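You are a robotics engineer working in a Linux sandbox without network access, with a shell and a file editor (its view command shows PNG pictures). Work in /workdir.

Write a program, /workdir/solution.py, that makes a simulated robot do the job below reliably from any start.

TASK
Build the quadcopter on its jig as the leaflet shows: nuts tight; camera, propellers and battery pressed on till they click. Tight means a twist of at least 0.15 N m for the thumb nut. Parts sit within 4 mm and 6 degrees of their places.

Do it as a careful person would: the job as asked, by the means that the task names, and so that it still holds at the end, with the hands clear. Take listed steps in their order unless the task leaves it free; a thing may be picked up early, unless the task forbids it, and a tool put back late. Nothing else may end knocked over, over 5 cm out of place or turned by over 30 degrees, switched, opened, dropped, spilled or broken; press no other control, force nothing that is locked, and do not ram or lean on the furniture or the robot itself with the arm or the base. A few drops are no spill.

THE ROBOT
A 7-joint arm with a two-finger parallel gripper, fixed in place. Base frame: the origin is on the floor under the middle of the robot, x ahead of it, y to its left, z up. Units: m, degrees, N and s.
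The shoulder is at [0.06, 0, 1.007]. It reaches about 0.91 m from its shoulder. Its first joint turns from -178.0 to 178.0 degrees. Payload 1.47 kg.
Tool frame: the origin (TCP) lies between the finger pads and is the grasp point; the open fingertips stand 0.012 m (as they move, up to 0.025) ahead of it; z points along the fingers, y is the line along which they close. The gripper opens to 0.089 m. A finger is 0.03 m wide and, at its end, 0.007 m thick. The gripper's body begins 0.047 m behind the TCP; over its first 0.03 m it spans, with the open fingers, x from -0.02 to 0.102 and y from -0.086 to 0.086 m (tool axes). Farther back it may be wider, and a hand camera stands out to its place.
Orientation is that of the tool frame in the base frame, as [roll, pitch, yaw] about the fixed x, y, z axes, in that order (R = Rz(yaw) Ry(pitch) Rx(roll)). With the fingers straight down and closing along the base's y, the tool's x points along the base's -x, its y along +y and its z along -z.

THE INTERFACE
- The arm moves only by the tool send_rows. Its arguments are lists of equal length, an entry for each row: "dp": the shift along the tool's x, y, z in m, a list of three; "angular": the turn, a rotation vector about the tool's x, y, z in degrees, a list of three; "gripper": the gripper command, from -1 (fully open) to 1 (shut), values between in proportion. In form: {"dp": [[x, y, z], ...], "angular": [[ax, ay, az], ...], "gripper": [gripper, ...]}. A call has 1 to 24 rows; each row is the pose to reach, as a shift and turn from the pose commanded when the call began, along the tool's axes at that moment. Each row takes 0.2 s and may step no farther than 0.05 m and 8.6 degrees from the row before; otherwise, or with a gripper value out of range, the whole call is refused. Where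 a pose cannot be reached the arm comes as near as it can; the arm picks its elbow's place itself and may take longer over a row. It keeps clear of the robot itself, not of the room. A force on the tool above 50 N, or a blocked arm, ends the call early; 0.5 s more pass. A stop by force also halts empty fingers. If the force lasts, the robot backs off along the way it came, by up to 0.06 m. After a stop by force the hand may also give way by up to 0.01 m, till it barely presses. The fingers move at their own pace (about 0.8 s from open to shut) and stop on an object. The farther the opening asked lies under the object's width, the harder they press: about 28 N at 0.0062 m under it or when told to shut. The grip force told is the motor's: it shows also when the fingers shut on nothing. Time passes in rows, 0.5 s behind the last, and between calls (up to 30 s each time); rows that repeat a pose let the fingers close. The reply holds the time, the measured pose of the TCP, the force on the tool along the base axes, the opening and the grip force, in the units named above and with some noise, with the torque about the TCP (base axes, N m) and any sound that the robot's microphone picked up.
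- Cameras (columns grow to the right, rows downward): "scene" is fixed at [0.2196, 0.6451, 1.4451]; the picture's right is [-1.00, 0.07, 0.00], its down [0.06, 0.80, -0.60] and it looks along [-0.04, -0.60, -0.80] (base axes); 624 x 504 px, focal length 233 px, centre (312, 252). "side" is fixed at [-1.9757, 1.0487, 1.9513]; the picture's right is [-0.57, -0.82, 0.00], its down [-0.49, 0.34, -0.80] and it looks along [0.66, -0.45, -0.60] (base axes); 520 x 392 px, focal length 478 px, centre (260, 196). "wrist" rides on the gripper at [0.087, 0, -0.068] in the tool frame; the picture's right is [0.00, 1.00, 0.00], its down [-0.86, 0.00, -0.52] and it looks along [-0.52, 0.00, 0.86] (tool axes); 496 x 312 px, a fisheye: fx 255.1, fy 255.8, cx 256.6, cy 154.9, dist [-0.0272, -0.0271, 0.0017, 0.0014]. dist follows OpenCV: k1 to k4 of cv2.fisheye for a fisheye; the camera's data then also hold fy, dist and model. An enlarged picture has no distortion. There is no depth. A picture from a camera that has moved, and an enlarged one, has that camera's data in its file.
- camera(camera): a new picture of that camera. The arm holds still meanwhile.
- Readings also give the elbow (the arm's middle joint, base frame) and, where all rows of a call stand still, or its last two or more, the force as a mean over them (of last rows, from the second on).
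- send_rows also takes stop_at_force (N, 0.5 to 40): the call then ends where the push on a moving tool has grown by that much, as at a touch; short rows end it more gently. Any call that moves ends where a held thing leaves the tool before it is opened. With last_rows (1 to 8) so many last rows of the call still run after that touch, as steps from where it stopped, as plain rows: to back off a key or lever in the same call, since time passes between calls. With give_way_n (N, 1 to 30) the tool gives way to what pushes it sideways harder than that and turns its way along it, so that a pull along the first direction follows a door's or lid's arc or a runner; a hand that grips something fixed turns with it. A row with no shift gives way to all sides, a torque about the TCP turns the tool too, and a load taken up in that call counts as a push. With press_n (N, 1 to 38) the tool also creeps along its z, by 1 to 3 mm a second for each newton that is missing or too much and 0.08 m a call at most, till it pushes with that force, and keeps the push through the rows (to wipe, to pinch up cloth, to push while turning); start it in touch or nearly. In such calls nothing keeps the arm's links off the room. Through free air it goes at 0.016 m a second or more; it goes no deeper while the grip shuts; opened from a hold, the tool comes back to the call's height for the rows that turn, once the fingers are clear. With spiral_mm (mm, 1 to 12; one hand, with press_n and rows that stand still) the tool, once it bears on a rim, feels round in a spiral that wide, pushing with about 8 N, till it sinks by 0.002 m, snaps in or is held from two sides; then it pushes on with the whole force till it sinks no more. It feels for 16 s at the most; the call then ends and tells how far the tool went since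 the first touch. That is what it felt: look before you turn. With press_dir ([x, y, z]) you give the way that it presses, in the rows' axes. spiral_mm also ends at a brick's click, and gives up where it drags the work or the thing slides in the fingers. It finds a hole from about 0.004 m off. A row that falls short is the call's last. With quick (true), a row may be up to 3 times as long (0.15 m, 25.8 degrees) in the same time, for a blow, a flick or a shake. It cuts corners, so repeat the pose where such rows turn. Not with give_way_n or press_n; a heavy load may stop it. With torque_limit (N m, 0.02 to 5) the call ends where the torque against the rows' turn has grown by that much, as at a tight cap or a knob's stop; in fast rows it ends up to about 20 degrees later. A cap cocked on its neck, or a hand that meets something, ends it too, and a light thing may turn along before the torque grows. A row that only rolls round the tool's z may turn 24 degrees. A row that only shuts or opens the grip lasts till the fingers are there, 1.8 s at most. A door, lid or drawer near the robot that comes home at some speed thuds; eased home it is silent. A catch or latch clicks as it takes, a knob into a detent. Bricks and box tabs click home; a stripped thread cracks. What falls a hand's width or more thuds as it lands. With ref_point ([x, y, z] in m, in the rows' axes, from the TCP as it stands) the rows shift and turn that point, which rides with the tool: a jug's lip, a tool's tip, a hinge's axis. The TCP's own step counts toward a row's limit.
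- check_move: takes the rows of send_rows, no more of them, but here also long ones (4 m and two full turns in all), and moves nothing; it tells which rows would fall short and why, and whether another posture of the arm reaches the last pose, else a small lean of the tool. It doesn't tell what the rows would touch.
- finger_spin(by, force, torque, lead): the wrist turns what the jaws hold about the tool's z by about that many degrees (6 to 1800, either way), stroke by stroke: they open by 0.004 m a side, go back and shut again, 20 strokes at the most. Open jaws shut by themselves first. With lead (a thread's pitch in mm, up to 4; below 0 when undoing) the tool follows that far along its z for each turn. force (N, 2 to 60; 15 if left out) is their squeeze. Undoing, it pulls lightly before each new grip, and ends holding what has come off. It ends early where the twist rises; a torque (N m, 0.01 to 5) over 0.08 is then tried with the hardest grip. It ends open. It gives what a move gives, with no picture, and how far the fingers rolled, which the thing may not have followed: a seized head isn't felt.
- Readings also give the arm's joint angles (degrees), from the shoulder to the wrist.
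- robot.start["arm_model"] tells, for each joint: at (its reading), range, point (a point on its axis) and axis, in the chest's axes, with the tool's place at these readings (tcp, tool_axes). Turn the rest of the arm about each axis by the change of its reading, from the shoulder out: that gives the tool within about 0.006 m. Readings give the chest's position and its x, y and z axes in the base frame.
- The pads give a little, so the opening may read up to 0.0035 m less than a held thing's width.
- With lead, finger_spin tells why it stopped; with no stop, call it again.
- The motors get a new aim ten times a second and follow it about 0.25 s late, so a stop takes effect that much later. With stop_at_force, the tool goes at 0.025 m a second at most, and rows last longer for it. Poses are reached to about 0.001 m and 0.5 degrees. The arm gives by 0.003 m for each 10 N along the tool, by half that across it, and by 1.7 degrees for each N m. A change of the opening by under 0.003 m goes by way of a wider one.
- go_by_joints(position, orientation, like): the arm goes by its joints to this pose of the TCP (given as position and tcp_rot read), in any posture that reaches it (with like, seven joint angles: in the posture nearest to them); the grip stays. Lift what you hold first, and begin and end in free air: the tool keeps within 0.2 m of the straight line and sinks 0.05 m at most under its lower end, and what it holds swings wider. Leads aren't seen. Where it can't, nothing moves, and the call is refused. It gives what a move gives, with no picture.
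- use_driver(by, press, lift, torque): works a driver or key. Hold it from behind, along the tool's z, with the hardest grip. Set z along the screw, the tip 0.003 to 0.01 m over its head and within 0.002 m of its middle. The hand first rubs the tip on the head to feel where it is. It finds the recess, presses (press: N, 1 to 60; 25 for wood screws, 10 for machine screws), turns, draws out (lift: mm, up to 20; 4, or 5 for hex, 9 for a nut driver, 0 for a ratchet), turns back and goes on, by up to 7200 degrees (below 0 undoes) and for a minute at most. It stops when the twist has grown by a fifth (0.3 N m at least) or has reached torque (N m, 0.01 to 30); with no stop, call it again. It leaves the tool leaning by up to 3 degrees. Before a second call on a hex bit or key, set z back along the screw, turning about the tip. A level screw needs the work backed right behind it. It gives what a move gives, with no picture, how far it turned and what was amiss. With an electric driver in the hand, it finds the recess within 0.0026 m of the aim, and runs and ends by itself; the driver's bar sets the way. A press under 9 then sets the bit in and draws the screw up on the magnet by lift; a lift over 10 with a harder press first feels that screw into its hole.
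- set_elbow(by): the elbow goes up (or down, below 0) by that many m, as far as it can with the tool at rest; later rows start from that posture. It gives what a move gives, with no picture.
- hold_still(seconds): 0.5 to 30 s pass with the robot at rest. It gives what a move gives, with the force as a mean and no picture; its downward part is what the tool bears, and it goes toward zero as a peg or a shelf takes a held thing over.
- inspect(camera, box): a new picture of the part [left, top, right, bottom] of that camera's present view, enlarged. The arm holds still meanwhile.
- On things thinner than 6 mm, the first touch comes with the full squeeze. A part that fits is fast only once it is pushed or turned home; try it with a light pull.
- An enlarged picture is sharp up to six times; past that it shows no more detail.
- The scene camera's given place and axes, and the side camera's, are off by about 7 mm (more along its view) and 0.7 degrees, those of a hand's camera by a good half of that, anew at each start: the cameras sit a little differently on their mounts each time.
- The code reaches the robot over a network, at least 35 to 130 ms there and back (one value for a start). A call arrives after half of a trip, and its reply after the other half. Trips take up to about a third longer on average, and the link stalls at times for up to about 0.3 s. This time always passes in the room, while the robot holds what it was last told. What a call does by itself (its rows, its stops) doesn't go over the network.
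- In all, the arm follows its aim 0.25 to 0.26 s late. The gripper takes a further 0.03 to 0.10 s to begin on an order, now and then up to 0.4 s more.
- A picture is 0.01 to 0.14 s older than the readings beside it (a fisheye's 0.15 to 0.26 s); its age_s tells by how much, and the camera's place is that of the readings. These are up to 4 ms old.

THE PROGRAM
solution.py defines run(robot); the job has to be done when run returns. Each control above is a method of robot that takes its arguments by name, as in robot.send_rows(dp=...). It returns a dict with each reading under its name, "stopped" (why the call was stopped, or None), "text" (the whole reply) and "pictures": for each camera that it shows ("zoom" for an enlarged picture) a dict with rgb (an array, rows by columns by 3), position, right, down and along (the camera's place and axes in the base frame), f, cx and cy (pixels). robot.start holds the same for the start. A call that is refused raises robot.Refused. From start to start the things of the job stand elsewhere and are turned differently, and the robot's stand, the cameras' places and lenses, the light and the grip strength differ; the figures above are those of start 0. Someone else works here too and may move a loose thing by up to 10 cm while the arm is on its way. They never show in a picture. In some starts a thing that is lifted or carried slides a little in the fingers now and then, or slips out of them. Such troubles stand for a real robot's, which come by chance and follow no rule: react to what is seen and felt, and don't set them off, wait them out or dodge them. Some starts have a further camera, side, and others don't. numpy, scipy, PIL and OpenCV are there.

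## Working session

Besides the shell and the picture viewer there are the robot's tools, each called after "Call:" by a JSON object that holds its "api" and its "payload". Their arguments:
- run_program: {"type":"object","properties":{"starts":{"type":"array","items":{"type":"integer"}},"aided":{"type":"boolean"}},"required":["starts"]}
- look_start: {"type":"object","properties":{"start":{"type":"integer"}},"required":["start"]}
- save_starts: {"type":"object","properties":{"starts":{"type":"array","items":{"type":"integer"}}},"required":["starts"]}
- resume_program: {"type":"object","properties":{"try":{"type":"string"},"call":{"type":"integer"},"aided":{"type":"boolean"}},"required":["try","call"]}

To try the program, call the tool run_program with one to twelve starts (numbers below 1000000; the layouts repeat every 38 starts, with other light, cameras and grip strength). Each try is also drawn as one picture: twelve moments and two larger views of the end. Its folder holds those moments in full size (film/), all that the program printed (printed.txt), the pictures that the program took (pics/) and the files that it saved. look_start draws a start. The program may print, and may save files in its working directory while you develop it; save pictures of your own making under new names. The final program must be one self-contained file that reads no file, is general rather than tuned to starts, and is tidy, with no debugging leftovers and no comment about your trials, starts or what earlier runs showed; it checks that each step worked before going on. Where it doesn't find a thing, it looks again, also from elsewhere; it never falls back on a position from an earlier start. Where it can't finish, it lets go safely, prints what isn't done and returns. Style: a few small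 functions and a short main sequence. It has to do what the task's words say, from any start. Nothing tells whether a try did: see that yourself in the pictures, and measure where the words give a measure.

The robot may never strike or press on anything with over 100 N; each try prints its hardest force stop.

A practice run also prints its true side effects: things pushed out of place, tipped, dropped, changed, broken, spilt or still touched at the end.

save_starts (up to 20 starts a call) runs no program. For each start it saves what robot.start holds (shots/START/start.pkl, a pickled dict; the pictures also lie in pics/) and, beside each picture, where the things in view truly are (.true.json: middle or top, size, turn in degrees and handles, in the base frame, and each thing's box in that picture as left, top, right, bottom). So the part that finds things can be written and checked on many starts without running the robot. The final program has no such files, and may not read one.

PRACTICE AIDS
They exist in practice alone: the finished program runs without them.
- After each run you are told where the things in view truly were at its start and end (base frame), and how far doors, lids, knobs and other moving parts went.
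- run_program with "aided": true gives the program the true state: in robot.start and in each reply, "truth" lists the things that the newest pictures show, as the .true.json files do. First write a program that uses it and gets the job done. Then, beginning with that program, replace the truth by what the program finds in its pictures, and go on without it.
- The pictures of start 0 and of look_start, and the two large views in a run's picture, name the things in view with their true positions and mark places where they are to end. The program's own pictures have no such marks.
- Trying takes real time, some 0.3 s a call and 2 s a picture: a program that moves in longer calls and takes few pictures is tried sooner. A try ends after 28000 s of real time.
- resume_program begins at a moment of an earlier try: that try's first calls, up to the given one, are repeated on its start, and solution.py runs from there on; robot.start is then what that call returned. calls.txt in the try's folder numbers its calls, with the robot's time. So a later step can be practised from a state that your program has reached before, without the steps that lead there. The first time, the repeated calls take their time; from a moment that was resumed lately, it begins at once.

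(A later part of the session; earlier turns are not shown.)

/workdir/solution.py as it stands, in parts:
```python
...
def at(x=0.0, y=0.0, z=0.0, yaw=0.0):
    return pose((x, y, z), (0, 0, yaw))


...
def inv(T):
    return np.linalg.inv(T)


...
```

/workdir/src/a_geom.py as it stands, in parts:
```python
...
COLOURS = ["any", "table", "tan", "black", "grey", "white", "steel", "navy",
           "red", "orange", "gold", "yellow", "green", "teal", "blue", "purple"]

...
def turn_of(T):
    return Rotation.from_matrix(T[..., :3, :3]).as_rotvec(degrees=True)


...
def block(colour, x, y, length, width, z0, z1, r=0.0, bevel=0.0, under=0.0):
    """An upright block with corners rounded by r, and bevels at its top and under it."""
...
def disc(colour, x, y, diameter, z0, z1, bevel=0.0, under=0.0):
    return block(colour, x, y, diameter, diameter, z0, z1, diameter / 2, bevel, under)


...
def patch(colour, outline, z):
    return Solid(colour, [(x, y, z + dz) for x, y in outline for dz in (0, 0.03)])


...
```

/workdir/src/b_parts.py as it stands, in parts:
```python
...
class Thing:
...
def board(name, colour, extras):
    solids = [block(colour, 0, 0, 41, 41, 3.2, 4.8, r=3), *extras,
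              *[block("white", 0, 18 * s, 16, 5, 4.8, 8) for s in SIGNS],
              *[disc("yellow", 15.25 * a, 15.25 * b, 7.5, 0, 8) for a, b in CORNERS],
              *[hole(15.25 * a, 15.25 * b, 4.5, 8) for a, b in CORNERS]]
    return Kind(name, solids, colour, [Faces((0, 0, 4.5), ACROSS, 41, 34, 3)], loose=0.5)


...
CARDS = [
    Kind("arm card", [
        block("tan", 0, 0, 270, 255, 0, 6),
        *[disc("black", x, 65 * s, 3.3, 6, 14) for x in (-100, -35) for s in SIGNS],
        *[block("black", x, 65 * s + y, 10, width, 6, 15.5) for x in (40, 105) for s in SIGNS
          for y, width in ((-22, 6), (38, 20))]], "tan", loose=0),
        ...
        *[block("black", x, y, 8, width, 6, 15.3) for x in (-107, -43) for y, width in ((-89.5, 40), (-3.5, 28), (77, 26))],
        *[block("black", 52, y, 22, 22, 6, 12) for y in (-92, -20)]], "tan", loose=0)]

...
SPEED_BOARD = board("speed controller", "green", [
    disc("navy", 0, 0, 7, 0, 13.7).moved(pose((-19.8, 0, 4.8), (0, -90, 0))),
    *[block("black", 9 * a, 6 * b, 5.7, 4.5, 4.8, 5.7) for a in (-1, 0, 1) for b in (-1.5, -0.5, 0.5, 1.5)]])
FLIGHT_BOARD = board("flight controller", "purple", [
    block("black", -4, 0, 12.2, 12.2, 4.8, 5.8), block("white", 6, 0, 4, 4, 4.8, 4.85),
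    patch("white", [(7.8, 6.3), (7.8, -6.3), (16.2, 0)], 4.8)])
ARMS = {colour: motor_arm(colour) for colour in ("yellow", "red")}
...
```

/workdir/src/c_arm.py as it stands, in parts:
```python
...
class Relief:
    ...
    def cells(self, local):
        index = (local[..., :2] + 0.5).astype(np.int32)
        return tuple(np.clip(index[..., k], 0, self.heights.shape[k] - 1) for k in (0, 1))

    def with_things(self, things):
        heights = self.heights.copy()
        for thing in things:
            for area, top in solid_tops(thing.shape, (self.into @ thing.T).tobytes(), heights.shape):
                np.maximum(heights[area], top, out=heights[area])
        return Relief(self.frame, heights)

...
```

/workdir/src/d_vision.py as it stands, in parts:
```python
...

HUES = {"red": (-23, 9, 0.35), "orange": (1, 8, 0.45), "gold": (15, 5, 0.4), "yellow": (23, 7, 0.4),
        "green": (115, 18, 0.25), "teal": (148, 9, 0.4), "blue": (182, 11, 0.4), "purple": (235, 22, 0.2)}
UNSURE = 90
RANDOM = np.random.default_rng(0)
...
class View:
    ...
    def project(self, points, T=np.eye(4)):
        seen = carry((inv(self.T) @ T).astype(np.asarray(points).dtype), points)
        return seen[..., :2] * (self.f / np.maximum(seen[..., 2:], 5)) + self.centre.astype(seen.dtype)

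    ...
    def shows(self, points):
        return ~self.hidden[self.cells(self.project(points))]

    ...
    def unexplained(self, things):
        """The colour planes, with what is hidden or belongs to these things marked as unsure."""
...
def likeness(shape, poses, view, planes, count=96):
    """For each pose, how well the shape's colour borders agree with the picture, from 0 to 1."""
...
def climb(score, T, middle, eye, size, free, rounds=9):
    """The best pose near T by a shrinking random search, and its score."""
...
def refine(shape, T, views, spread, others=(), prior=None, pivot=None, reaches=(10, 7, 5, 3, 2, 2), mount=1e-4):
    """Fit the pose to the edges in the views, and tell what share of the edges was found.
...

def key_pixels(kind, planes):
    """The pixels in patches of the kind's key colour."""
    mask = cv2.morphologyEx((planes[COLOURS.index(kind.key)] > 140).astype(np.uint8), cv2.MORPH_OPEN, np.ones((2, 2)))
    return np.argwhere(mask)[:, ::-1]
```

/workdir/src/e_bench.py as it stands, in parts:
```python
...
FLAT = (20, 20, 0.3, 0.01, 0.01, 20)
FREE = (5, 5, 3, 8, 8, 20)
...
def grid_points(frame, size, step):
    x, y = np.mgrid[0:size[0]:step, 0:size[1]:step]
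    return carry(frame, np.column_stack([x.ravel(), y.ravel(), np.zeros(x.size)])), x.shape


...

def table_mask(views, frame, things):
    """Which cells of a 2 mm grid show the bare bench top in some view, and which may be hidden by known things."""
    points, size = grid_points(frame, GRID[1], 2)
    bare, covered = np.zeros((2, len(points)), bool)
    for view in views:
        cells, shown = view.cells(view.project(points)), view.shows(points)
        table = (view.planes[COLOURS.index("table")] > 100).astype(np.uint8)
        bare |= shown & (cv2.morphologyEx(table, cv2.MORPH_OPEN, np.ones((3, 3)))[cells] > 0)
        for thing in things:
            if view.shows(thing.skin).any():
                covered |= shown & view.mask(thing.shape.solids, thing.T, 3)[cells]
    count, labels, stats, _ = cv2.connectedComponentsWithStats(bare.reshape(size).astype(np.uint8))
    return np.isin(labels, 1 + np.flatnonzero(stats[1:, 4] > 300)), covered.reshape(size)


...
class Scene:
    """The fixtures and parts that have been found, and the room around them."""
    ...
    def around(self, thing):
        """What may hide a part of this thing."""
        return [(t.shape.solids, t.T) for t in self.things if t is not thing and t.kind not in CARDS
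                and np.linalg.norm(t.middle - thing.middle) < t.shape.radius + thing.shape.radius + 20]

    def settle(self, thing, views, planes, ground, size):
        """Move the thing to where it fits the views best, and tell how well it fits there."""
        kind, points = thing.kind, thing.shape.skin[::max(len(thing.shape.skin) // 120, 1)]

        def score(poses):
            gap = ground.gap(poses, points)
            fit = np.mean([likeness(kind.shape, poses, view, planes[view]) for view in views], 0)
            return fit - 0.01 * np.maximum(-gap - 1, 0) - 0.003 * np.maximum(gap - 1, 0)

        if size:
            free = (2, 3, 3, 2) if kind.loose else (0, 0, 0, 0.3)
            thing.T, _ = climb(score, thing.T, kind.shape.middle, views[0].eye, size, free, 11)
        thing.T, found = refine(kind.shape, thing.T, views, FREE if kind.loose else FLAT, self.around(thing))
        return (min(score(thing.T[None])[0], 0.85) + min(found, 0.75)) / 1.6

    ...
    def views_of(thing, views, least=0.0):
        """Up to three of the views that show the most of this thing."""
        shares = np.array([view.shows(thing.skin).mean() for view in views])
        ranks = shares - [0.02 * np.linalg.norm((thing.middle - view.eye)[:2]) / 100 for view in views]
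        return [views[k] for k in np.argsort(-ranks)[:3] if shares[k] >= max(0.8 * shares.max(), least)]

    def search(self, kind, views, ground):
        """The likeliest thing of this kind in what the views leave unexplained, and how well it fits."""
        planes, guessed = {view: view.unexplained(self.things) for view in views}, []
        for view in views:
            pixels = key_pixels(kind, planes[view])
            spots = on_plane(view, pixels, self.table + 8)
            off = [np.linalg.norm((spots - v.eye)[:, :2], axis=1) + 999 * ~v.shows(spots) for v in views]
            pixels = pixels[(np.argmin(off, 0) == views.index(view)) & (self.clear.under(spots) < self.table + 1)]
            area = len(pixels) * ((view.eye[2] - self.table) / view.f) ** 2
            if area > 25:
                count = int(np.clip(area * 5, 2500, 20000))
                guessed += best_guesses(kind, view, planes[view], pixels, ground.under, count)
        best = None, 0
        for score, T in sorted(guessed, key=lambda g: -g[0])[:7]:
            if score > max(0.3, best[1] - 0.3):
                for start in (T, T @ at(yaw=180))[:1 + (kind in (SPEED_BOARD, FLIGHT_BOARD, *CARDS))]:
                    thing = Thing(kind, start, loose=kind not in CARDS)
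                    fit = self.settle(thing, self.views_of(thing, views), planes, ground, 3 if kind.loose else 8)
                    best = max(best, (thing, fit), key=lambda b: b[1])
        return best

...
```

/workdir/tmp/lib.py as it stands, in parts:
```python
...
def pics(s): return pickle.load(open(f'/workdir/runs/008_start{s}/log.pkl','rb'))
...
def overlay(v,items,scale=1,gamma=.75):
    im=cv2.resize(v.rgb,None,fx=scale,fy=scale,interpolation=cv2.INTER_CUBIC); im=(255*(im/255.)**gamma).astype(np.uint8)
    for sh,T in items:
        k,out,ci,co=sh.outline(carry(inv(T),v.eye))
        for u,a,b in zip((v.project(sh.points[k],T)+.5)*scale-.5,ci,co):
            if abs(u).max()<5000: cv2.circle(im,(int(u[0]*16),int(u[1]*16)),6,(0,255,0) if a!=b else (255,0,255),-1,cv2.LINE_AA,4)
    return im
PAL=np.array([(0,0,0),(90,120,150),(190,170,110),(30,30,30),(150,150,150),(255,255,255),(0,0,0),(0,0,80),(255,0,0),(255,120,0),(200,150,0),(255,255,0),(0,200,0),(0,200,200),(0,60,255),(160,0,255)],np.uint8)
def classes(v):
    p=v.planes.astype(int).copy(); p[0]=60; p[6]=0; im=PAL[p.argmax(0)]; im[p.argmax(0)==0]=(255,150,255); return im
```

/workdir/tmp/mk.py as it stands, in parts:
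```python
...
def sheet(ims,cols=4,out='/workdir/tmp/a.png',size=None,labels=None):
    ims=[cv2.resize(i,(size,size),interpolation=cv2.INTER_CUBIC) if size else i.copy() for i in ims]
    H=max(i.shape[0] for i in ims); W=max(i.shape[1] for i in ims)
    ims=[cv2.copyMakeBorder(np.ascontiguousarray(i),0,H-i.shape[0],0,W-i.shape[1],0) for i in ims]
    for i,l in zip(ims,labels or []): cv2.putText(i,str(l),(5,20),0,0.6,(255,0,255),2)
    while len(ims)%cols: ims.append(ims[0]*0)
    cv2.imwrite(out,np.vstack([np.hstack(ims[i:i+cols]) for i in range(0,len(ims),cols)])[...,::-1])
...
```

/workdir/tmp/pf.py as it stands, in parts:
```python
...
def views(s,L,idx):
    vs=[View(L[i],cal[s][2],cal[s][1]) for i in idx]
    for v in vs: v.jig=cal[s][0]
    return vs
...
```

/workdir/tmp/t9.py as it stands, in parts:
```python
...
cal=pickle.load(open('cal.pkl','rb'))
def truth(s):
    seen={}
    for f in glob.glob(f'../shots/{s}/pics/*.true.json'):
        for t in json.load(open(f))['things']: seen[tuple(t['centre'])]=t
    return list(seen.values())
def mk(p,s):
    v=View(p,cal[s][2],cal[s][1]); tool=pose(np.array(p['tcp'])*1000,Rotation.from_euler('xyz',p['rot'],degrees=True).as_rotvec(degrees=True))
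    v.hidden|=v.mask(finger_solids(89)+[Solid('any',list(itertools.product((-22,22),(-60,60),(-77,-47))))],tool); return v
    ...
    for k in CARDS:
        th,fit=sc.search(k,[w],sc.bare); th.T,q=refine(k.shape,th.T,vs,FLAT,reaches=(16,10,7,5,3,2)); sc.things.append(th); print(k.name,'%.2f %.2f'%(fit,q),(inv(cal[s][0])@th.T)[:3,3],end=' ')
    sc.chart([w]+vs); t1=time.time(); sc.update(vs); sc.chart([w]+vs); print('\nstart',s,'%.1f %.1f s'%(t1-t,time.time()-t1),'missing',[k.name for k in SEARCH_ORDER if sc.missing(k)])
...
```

View /workdir/tmp/a.png

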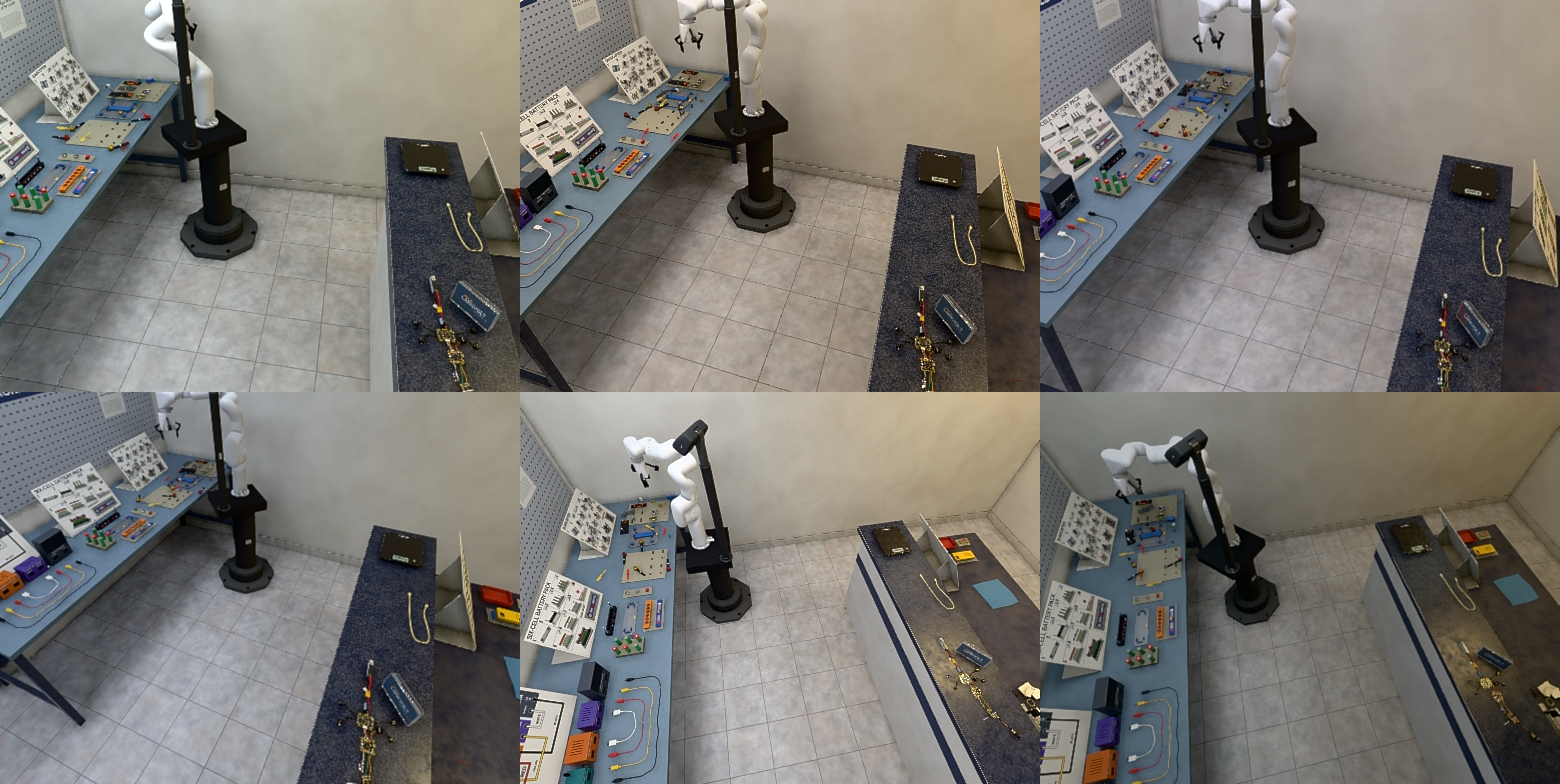

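```bash
cd /workdir/tmp && cat > u2.py <<'E'
from t9 import *
def plain_top(jig,vs,z=-2):
    P,size=grid_points(jig@at(-390,-520,z),(650,1000),1); best=np.full(len(P),9.); im=np.zeros((len(P),3),np.uint8)
    for v in vs:
        d=np.linalg.norm((P-v.eye)[:,:2],axis=1)/330+9*~v.shows(P)+(v.f<300)*3; k=d<best; best[k]=d[k]; im[k]=v.rgb[v.cells(v.project(P[k]))]
    return (255*(im.reshape(*size,3)/255.)**.7).astype(np.uint8)
ims=[]
for s in (0,1,2,5):
    L=pics(s); w=mk(L[0],s); vs=[mk(p,s) for p in L if p['tag']=='survey' ]+[mk(L[2],s)]
    ims.append(plain_top(cal[s][0],[w]+vs))
sheet(ims,2)
E
python u2.py
```

```text
(no output)
```

View /workdir/tmp/a.png

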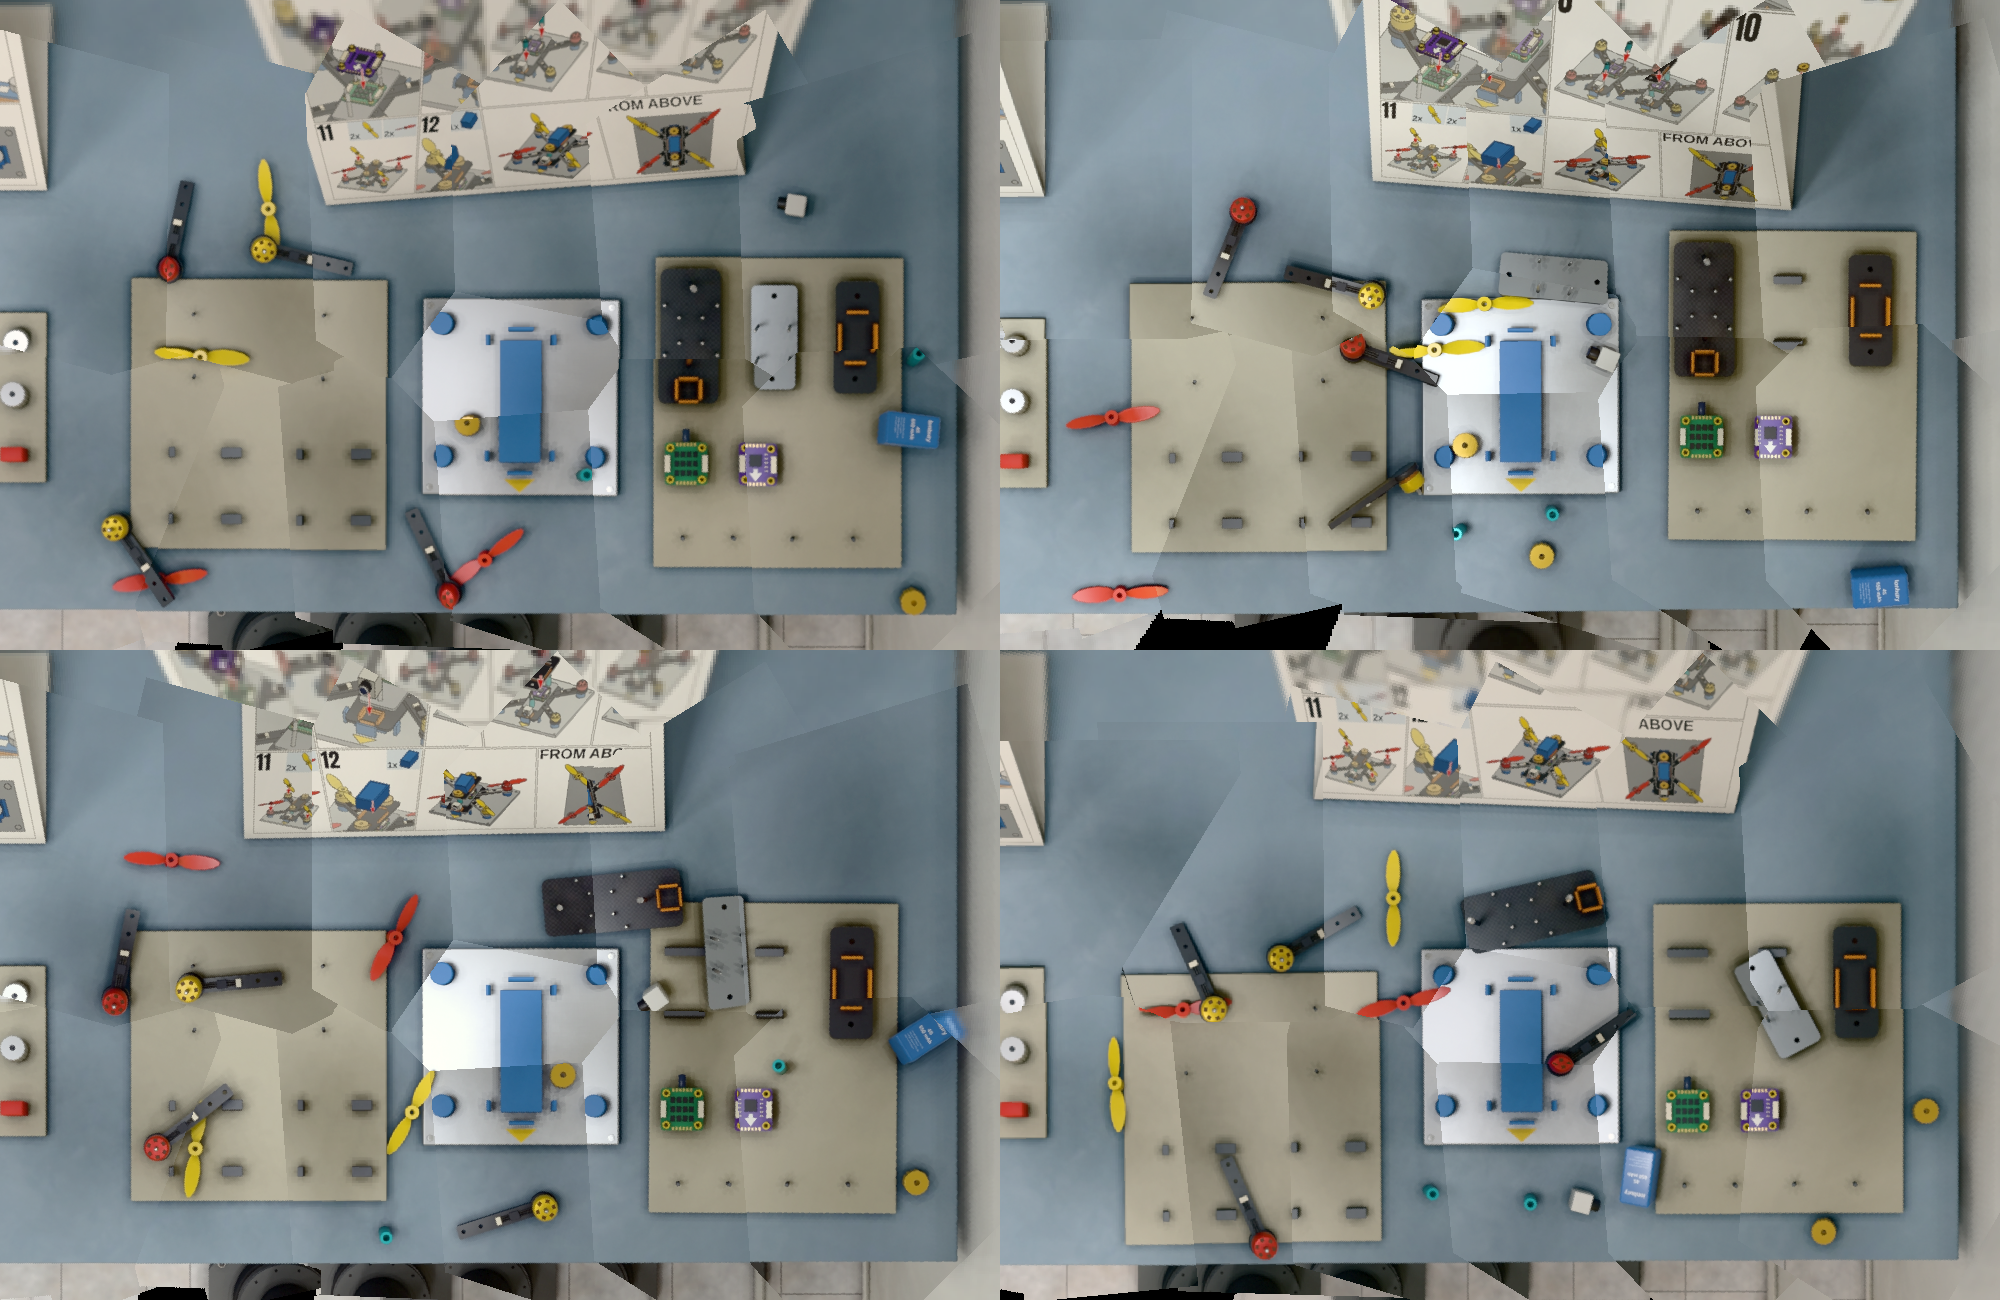

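```bash
cd /workdir && python - <<'E'
import re
p='src/e_bench.py'; s=open(p).read()
s=s.replace('''def table_mask(views, frame, things):''','''def find_card(kind, views, jig):
    """Where the card's rectangle best parts tan from bench top; the cards face the same way as the jig."""
    inside = np.pad(np.ones(((kind.shape.high - kind.shape.low)[:2] / 3).round().astype(int), np.float32), 5)
    template = (2 * inside - 1) * (1 - cv2.erode(inside, np.ones((15, 15))))
    best = -np.inf, None
    for yaw in range(-15, 16, 3):
        frame = jig @ at(z=-2, yaw=yaw) @ at(-350, -550)
        points, size = grid_points(frame, (700, 1100), 3)
        tan, count = np.zeros((2, len(points)), np.float32)
        for view in views:
            cells, shown = view.cells(view.project(points)), view.shows(points)
            tan += shown * (view.planes[COLOURS.index("tan")][cells] / 255 - view.planes[COLOURS.index("table")][cells] / 255)
            count += shown
        fits = cv2.matchTemplate((tan / np.maximum(count, 1)).reshape(size), template, cv2.TM_CCORR)
        x, y = 3 * (np.unravel_index(fits.argmax(), fits.shape) + (np.array(template.shape) - 1) / 2)
        best = max(best, (fits.max() / np.abs(template).sum(), frame @ at(x, y, -6)), key=lambda b: b[0])
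    return refine(kind.shape, best[1], views, FLAT)[0], best[0]


def table_mask(views, frame, things):''')
open(p,'w').write(s)
p='tmp/t9.py'; s=open(p).read()
s=s.replace("th,fit=sc.search(k,[w],sc.bare); th.T,q=refine(k.shape,th.T,vs,FLAT,reaches=(16,10,7,5,3,2)); sc.things.append(th); print(k.name,'%.2f %.2f'%(fit,q),(inv(cal[s][0])@th.T)[:3,3],end=' ')","T,fit=find_card(k,[w]+vs,cal[s][0]); th=Thing(k,T,False); sc.things.append(th); print(k.name,'%.2f'%(fit),(inv(cal[s][0])@th.T)[:3,3],turn_of(inv(cal[s][0])@th.T)[2].round(1),end=' ')")
open(p,'w').write(s)
E
cd tmp; time python t9.py "(0,1,2,5)"
```

```text
arm card 0.86 [  23.63 -261.72   -8.18] -0.4 plate card 0.74 [ 21.7  258.    -7.58] -0.4 
start 0 3.1 7.0 s missing ['speed controller']
fcl 0.67 d2 t1/0 | bpo 0.81 d12 t5/0 | tpo 0.94 d3 t2/0 | ba 1.00 t14 | sl 0.96 d3 t1/0 | sl 0.94 d1 t2/0 | tnh 1.00 t13 | tnh 1.00 t2 | ymae 0.83 d2 t12/14 | ymae 0.79 t111 | rmae 0.94 d5 t7/7 | rmae 0.89 d2 t4/3 | ype 0.89 d2 t18/18 | ype 0.92 d3 t2/0 | rpe 1.00 d2 t12/13 | rpe 0.88 d5 t4/0 | cpl 0.92 d2 t2/0 | ca 0.74 t49
arm card 0.78 [  26.66 -262.07   -8.  ] 0.5 plate card 0.80 [ -4.08 271.85  -8.44] -0.1 
start 1 3.1 6.5 s missing ['speed controller']
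fcl 0.78 d2 t1/0 | bpo 0.87 d2 t1/0 | tpo 0.94 d1 t3/0 | ba 1.00 t2 | sl 1.00 d2 t2/0 | sl 0.99 d1 t0/0 | tnh 1.00 d1 t2/0 | tnh 1.00 t9 | ymae 0.91 d3 t98/98 | ymae 0.85 d1 t0/0 | rmae 0.96 d2 t4/4 | rmae 0.87 d2 t1/1 | ype 1.00 d3 t6/6 | ype 0.99 d2 t2/0 | rpe 1.00 d2 t6/0 | rpe 1.00 d4 t12/12 | cpl 1.00 d3 t13/12 | ca 0.98 t4
arm card 0.82 [  25.59 -261.74   -8.18] 0.0 plate card 0.75 [ 17.58 252.92  -8.06] -0.4 
start 2 3.3 6.1 s missing ['speed controller']
fcl 0.76 d1 t0/0 | bpo 1.00 d2 t2/3 | tpo 0.94 d2 t2/0 | ba 0.86 t3 | sl 1.00 d1 t1/0 | sl 1.00 d1 t0/0 | tnh 1.00 d1 t1/0 | tnh 1.00 t3 | ymae 0.90 d1 t1/0 | ymae 0.90 d2 t5/0 | rmae 0.90 d2 t5/6 | rmae 0.94 d1 t6/8 | ype 1.00 d2 t7/7 | ype 0.98 d1 t1/1 | rpe 1.00 d2 t16/16 | rpe 1.00 d2 t0/0 | cpl 1.00 d2 t15/12 | ca 1.00 t1
arm card 0.80 [  68.19 -268.6    -7.86] 0.6 plate card 0.82 [ 18.11 258.46  -7.91] 0.2 
start 5 3.2 6.5 s missing ['speed controller']
fcl 0.68 d2 t1/0 | bpo 1.00 d1 t6/6 | tpo 0.95 d2 t1/0 | ba 0.96 t8 | sl 1.00 d1 t1/0 | sl 1.00 d2 t0/0 | tnh 1.00 d2 t14/0 | tnh 1.00 t18 | ymae 0.90 d1 t1/0 | ymae 0.85 d1 t16/14 | rmae 0.85 d3 t1/0 | rmae 0.85 d10 t15/0 | ype 1.00 d2 t13/14 | ype 1.00 d2 t1/0 | rpe 1.00 d3 t14/15 | rpe 0.94 d1 t23/23 | cpl 0.80 d1 t2/0 | ca 0.80 t33
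real	0m42.689s
user	1m15.349s
sys	0m0.367s
```

View /workdir/tmp/a.png

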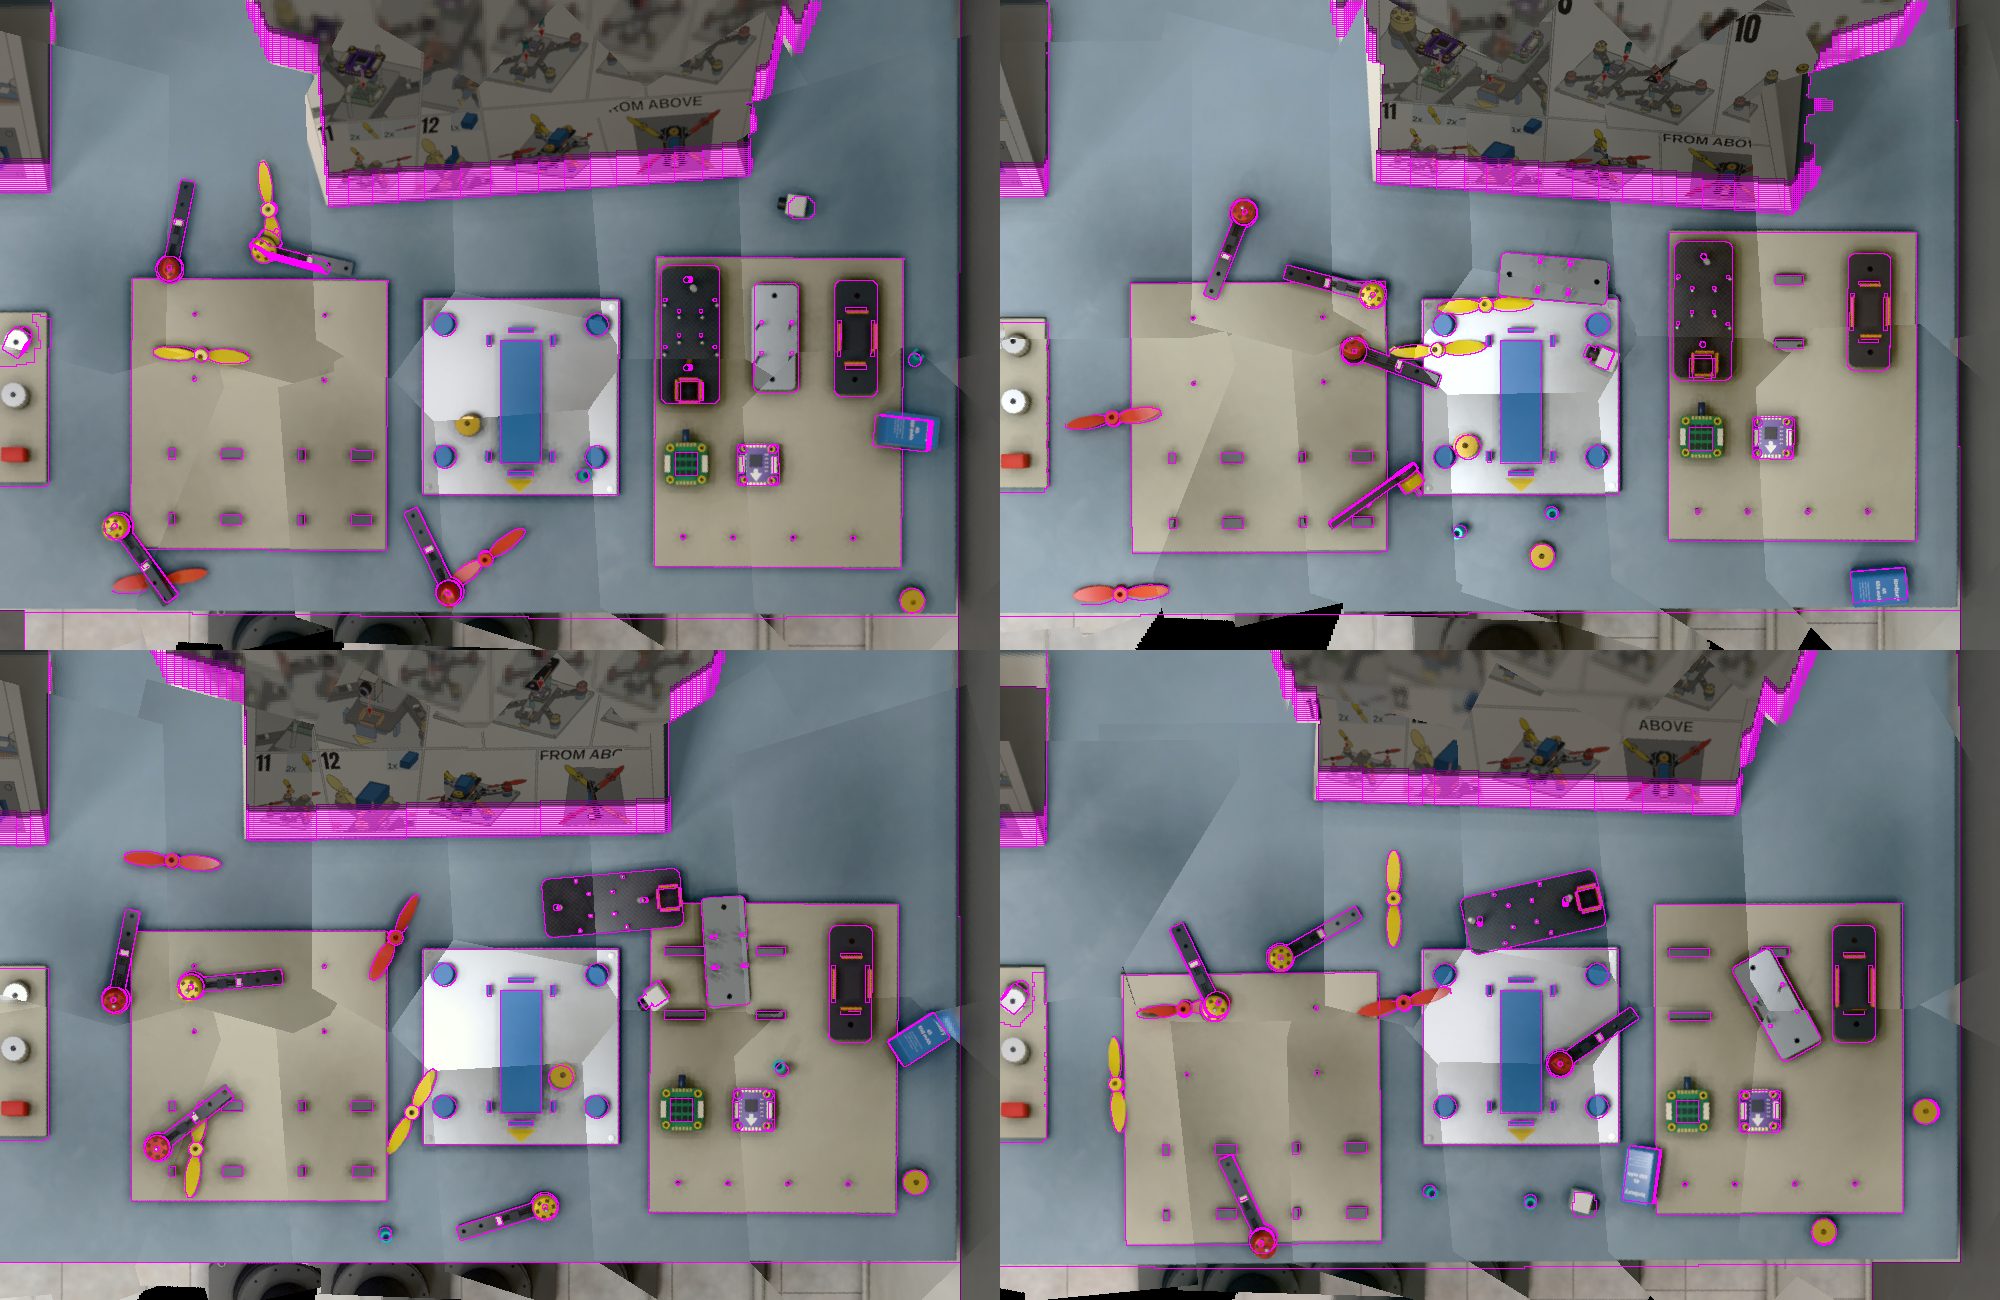

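```bash
cd /workdir/tmp && cat > u3.py <<'E'
from t9 import *
ims=[]
for s in (0,1,5):
    L=pics(s); w=mk(L[0],s); vs=[mk(p,s) for p in L if p['tag']=='survey' ]+[mk(L[2],s)]
    tr=truth(s); e=[t for t in tr if t['name'].startswith('speed')][0]; f=[t for t in tr if t['name'].startswith('flight')][0]
    sc=Scene(cal[s][0],[w])
    for k in CARDS: sc.things.append(Thing(k,find_card(k,[w]+vs,cal[s][0])[0],False))
    ground = sc.bare.with_things(sc.things)
    for kind,t in ((SPEED_BOARD,e),(FLIGHT_BOARD,f)):
        th=Thing(kind,at(*(np.array(t['centre'])*1000-[0,0,4]),t['yaw'])); v=sc.views_of(th,vs); planes={x:x.unexplained(sc.things) for x in v}
        print(t['centre'],t['size'],likeness(kind.shape,th.T[None],v[0],planes[v[0]]),sc.settle(th,v,planes,ground,3),likeness(kind.shape,th.T[None],v[0],planes[v[0]]),th.middle, (inv(sc.things[2].T)@th.T)[:3,3])
        u=(v[0].project(th.middle)*4).astype(int); sl=np.s_[max(u[1]-200,0):u[1]+200,max(u[0]-200,0):u[0]+200]
        ims+=[overlay(v[0],[(kind.shape,th.T)],4)[sl],cv2.resize(classes(v[0]),None,fx=4,fy=4,interpolation=0)[sl]]
sheet(ims,4)
E
python u3.py
```

```text
[0.534, 0.165, 0.756] [0.041, 0.054, 0.008] [0.05] 0.4553530350729462 [0.23] [523.95 165.92 756.08] [ 52.13 -92.34  10.96]
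[0.581, 0.11, 0.756] [0.041, 0.041, 0.008] [0.17] 0.47275568209980867 [0.21] [579.36 110.32 755.42] [ 52.02 -20.26  10.47]
[0.525, 0.207, 0.756] [0.041, 0.054, 0.008] [0.11] 0.4724376166460961 [0.22] [517.35 206.15 757.32] [ 51.64 -91.28  12.18]
[0.571, 0.151, 0.756] [0.041, 0.041, 0.008] [0.23] 0.5678906749235805 [0.38] [572.5  150.6  757.24] [ 51.41 -19.4   12.3 ]
[0.605, 0.094, 0.756] [0.041, 0.054, 0.008] [0.08] 0.44247291712100356 [0.22] [596.71  92.58 756.72] [ 53.03 -91.49  12.19]
[0.651, 0.039, 0.756] [0.041, 0.041, 0.008] [0.14] 0.4507655383262671 [0.26] [653.57  36.91 752.75] [ 51.93 -17.29   8.55]
```

View /workdir/tmp/a.png

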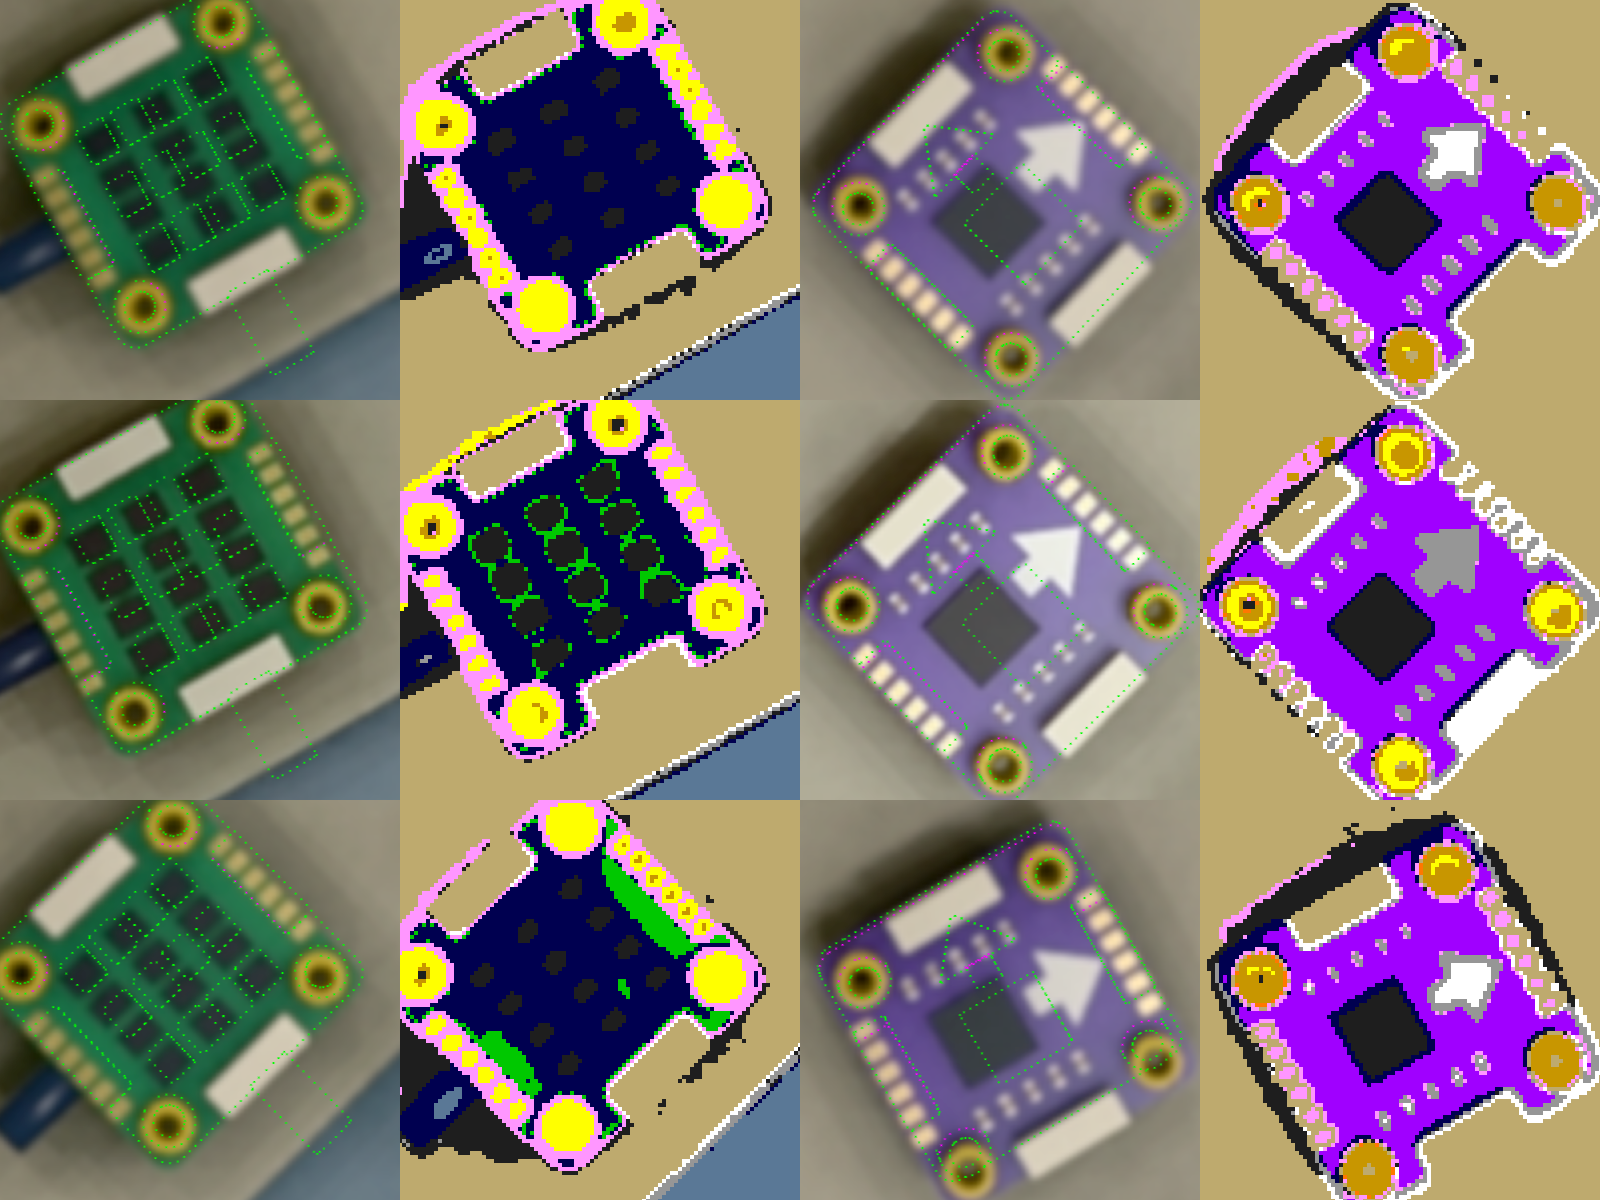

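```bash
cd /workdir && python - <<'E'
def sub(p,a,b,n=1):
    s=open(p).read(); assert a in s,(p,a); open(p,'w').write(s.replace(a,b))
sub('src/a_geom.py','"red", "orange", "gold", "yellow",','"red", "orange", "gold", "brass", "yellow",')
sub('src/d_vision.py','"gold": (15, 5, 0.4), "yellow": (23, 7, 0.4),\n        "green"','"gold": (15, 5, 0.4), "brass": (20, 11, 0.35),\n        "yellow": (23, 7, 0.4), "green"')
sub('src/d_vision.py','"green": (115, 18, 0.25), "teal": (148, 9, 0.4), "blue": (182, 11, 0.4), "purple"','"green": (110, 24, 0.22), "teal": (148, 9, 0.4), "blue": (182, 11, 0.4),\n        "purple"')
sub('src/b_parts.py','block("white", 0, 18 * s, 16, 5, 4.8, 8)','block("any", 0, 18 * s, 16, 5, 4.8, 8)')
sub('src/b_parts.py','disc("yellow", 15.25 * a, 15.25 * b, 7.5, 0, 8)','disc("brass", 15.25 * a, 15.25 * b, 7.5, 0, 8)')
sub('src/b_parts.py','block("black", 52, y, 22, 22, 6, 12)','block("tan", 52, y, 22, 22, 6, 12)')
sub('src/b_parts.py','block("black", -4, 0, 12.2, 12.2, 4.8, 5.8), block("white", 6, 0, 4, 4, 4.8, 4.85),\n    patch("white", ','block("black", -4, 0, 12.2, 12.2, 4.8, 5.8), block("steel", 6, 0, 4, 4, 4.8, 4.85),\n    patch("steel", ')
sub('src/d_vision.py','''    """The pixels in patches of the kind's key colour."""
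    mask = cv2.morphologyEx((planes[COLOURS.index(kind.key)] > 140).astype(np.uint8), cv2.MORPH_OPEN, np.ones((2, 2)))
    return np.argwhere(mask)[:, ::-1]''','''    """The pixels in patches of the kind's key colour; large patches are thinned out to this many."""
    mask = cv2.morphologyEx((planes[COLOURS.index(kind.key)] > 140).astype(np.uint8), cv2.MORPH_OPEN, np.ones((2, 2)))
    _, labels, stats, _ = cv2.connectedComponentsWithStats(mask)
    return np.argwhere(mask * RANDOM.random(mask.shape) > np.maximum(1 - most / stats[labels, 4], 0))[:, ::-1]''')
sub('src/d_vision.py','def key_pixels(kind, planes):','def key_pixels(kind, planes, most=1e9):')
sub('src/e_bench.py','''            pixels = key_pixels(kind, planes[view])
            spots''','''            scale = (view.eye[2] - self.table) / view.f
            pixels = key_pixels(kind, planes[view], 2 * (kind.shape.radius / scale) ** 2)
            spots''')
sub('src/e_bench.py','area = len(pixels) * ((view.eye[2] - self.table) / view.f) ** 2','area = len(pixels) * scale ** 2')
sub('src/e_bench.py','''                for start in (T, T @ at(yaw=180))[:1 + (kind in (SPEED_BOARD, FLIGHT_BOARD, *CARDS))]:
                    thing = Thing(kind, start, loose=kind not in CARDS)
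                    fit = self.settle(thing, self.views_of(thing, views), planes, ground, 3 if kind.loose else 8)''','''                for yaw in range(0, 360, 90 if kind in (SPEED_BOARD, FLIGHT_BOARD) else 360):
                    thing = Thing(kind, T @ at(yaw=yaw))
                    fit = self.settle(thing, self.views_of(thing, views), planes, ground, 3)''')
sub('src/e_bench.py','''            free = (2, 3, 3, 2) if kind.loose else (0, 0, 0, 0.3)
            thing.T, _ = climb(score, thing.T, kind.shape.middle, views[0].eye, size, free, 11)
        thing.T, found = refine(kind.shape, thing.T, views, FREE if kind.loose else FLAT, self.around(thing))''','''            thing.T, _ = climb(score, thing.T, kind.shape.middle, views[0].eye, size, (2, 3, 3, 2), 11)
        thing.T, found = refine(kind.shape, thing.T, views, FREE, self.around(thing))''')
sub('tmp/lib.py','(200,150,0),(255,255,0)','(200,150,0),(0,0,0),(255,255,0)')
sub('tmp/lib.py','p[6]=0;','p[6]=0; p[7]=0; p[11]=0;')
E
cd tmp; time python t9.py "(0,1,2,5)"
```

```text
arm card 0.86 [  23.63 -261.72   -8.18] -0.4 plate card 0.74 [ 21.64 257.99  -7.57] -0.5 
start 0 3.5 7.4 s missing []
scp 0.88 d2 t1/0 | fcl 0.85 d2 t2/0 | bpo 0.81 d14 t10/0 | tpo 0.93 d2 t2/0 | ba 0.99 t12 | sl 0.96 d5 t1/0 | sl 0.94 d1 t2/0 | tnh 1.00 t2 | tnh 1.00 t24 | ymae 0.82 d11 t145/14 | ymae 0.83 d12 t136/10 | rmae 0.91 d2 t4/3 | rmae 0.89 d3 t6/7 | ype 0.92 d3 t2/0 | ype 0.90 d2 t17/18 | rpe 1.00 d2 t11/13 | rpe 0.88 d5 t3/0 | cpl 0.92 d2 t2/0 | ca 0.95 t2
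arm card 0.78 [  26.66 -262.07   -8.  ] 0.5 plate card 0.80 [ -4.09 271.82  -8.41] -0.1 
start 1 3.3 6.8 s missing []
scp 0.87 d2 t0/0 | fcl 0.87 d2 t1/0 | bpo 0.83 d4 t1/0 | tpo 0.96 d2 t3/0 | ba 1.00 t2 | sl 1.00 d2 t2/0 | sl 1.00 d1 t0/0 | tnh 1.00 d1 t2/0 | tnh 1.00 t11 | ymae 0.94 d2 t98/98 | ymae 0.85 d1 t0/0 | rmae 0.92 d2 t2/1 | rmae 0.72 d11 t143/4 | ype 1.00 d3 t6/6 | ype 0.99 d2 t2/0 | rpe 1.00 d3 t7/0 | rpe 1.00 d2 t11/12 | cpl 1.00 d2 t10/12 | ca 0.75 t17
arm card 0.82 [  25.59 -261.74   -8.18] 0.0 plate card 0.75 [ 17.57 252.91  -8.05] -0.4 
start 2 3.4 6.7 s missing []
scp 0.95 d2 t1/0 | fcl 0.87 d1 t1/0 | bpo 1.00 d2 t2/3 | tpo 0.95 d2 t2/0 | ba 0.91 t26 | sl 1.00 d2 t1/0 | sl 1.00 d1 t0/0 | tnh 1.00 d1 t2/0 | tnh 1.00 t2 | ymae 0.93 d3 t1/0 | ymae 0.90 d1 t1/0 | rmae 0.90 d2 t5/6 | rmae 0.94 d1 t6/8 | ype 1.00 d2 t7/7 | ype 0.98 d1 t2/1 | rpe 1.00 d2 t1/0 | rpe 1.00 d1 t16/16 | cpl 1.00 d2 t15/12 | ca 0.86 t2
arm card 0.80 [  68.19 -268.6    -7.86] 0.6 plate card 0.82 [ 18.11 258.46  -7.91] 0.2 
start 5 3.4 7.3 s missing ['yellow motor arm']
scp 0.86 d2 t1/0 | fcl 0.86 d2 t2/0 | bpo 1.00 d1 t6/6 | tpo 0.95 d3 t1/0 | ba 0.96 t8 | sl 1.00 d1 t1/0 | sl 0.99 d2 t1/0 | tnh 1.00 t17 | tnh 1.00 t1 | ymae 0.86 d1 t14/14 | rmae 0.75 d6 t13/0 | rmae 0.84 d3 t1/0 | ype 1.00 d1 t0/0 | ype 1.00 d2 t13/14 | rpe 0.97 d1 t16/15 | rpe 0.94 d1 t23/23 | cpl 0.55 t39 | ca 0.92 t6
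real	0m45.897s
user	1m17.056s
sys	0m0.547s
```

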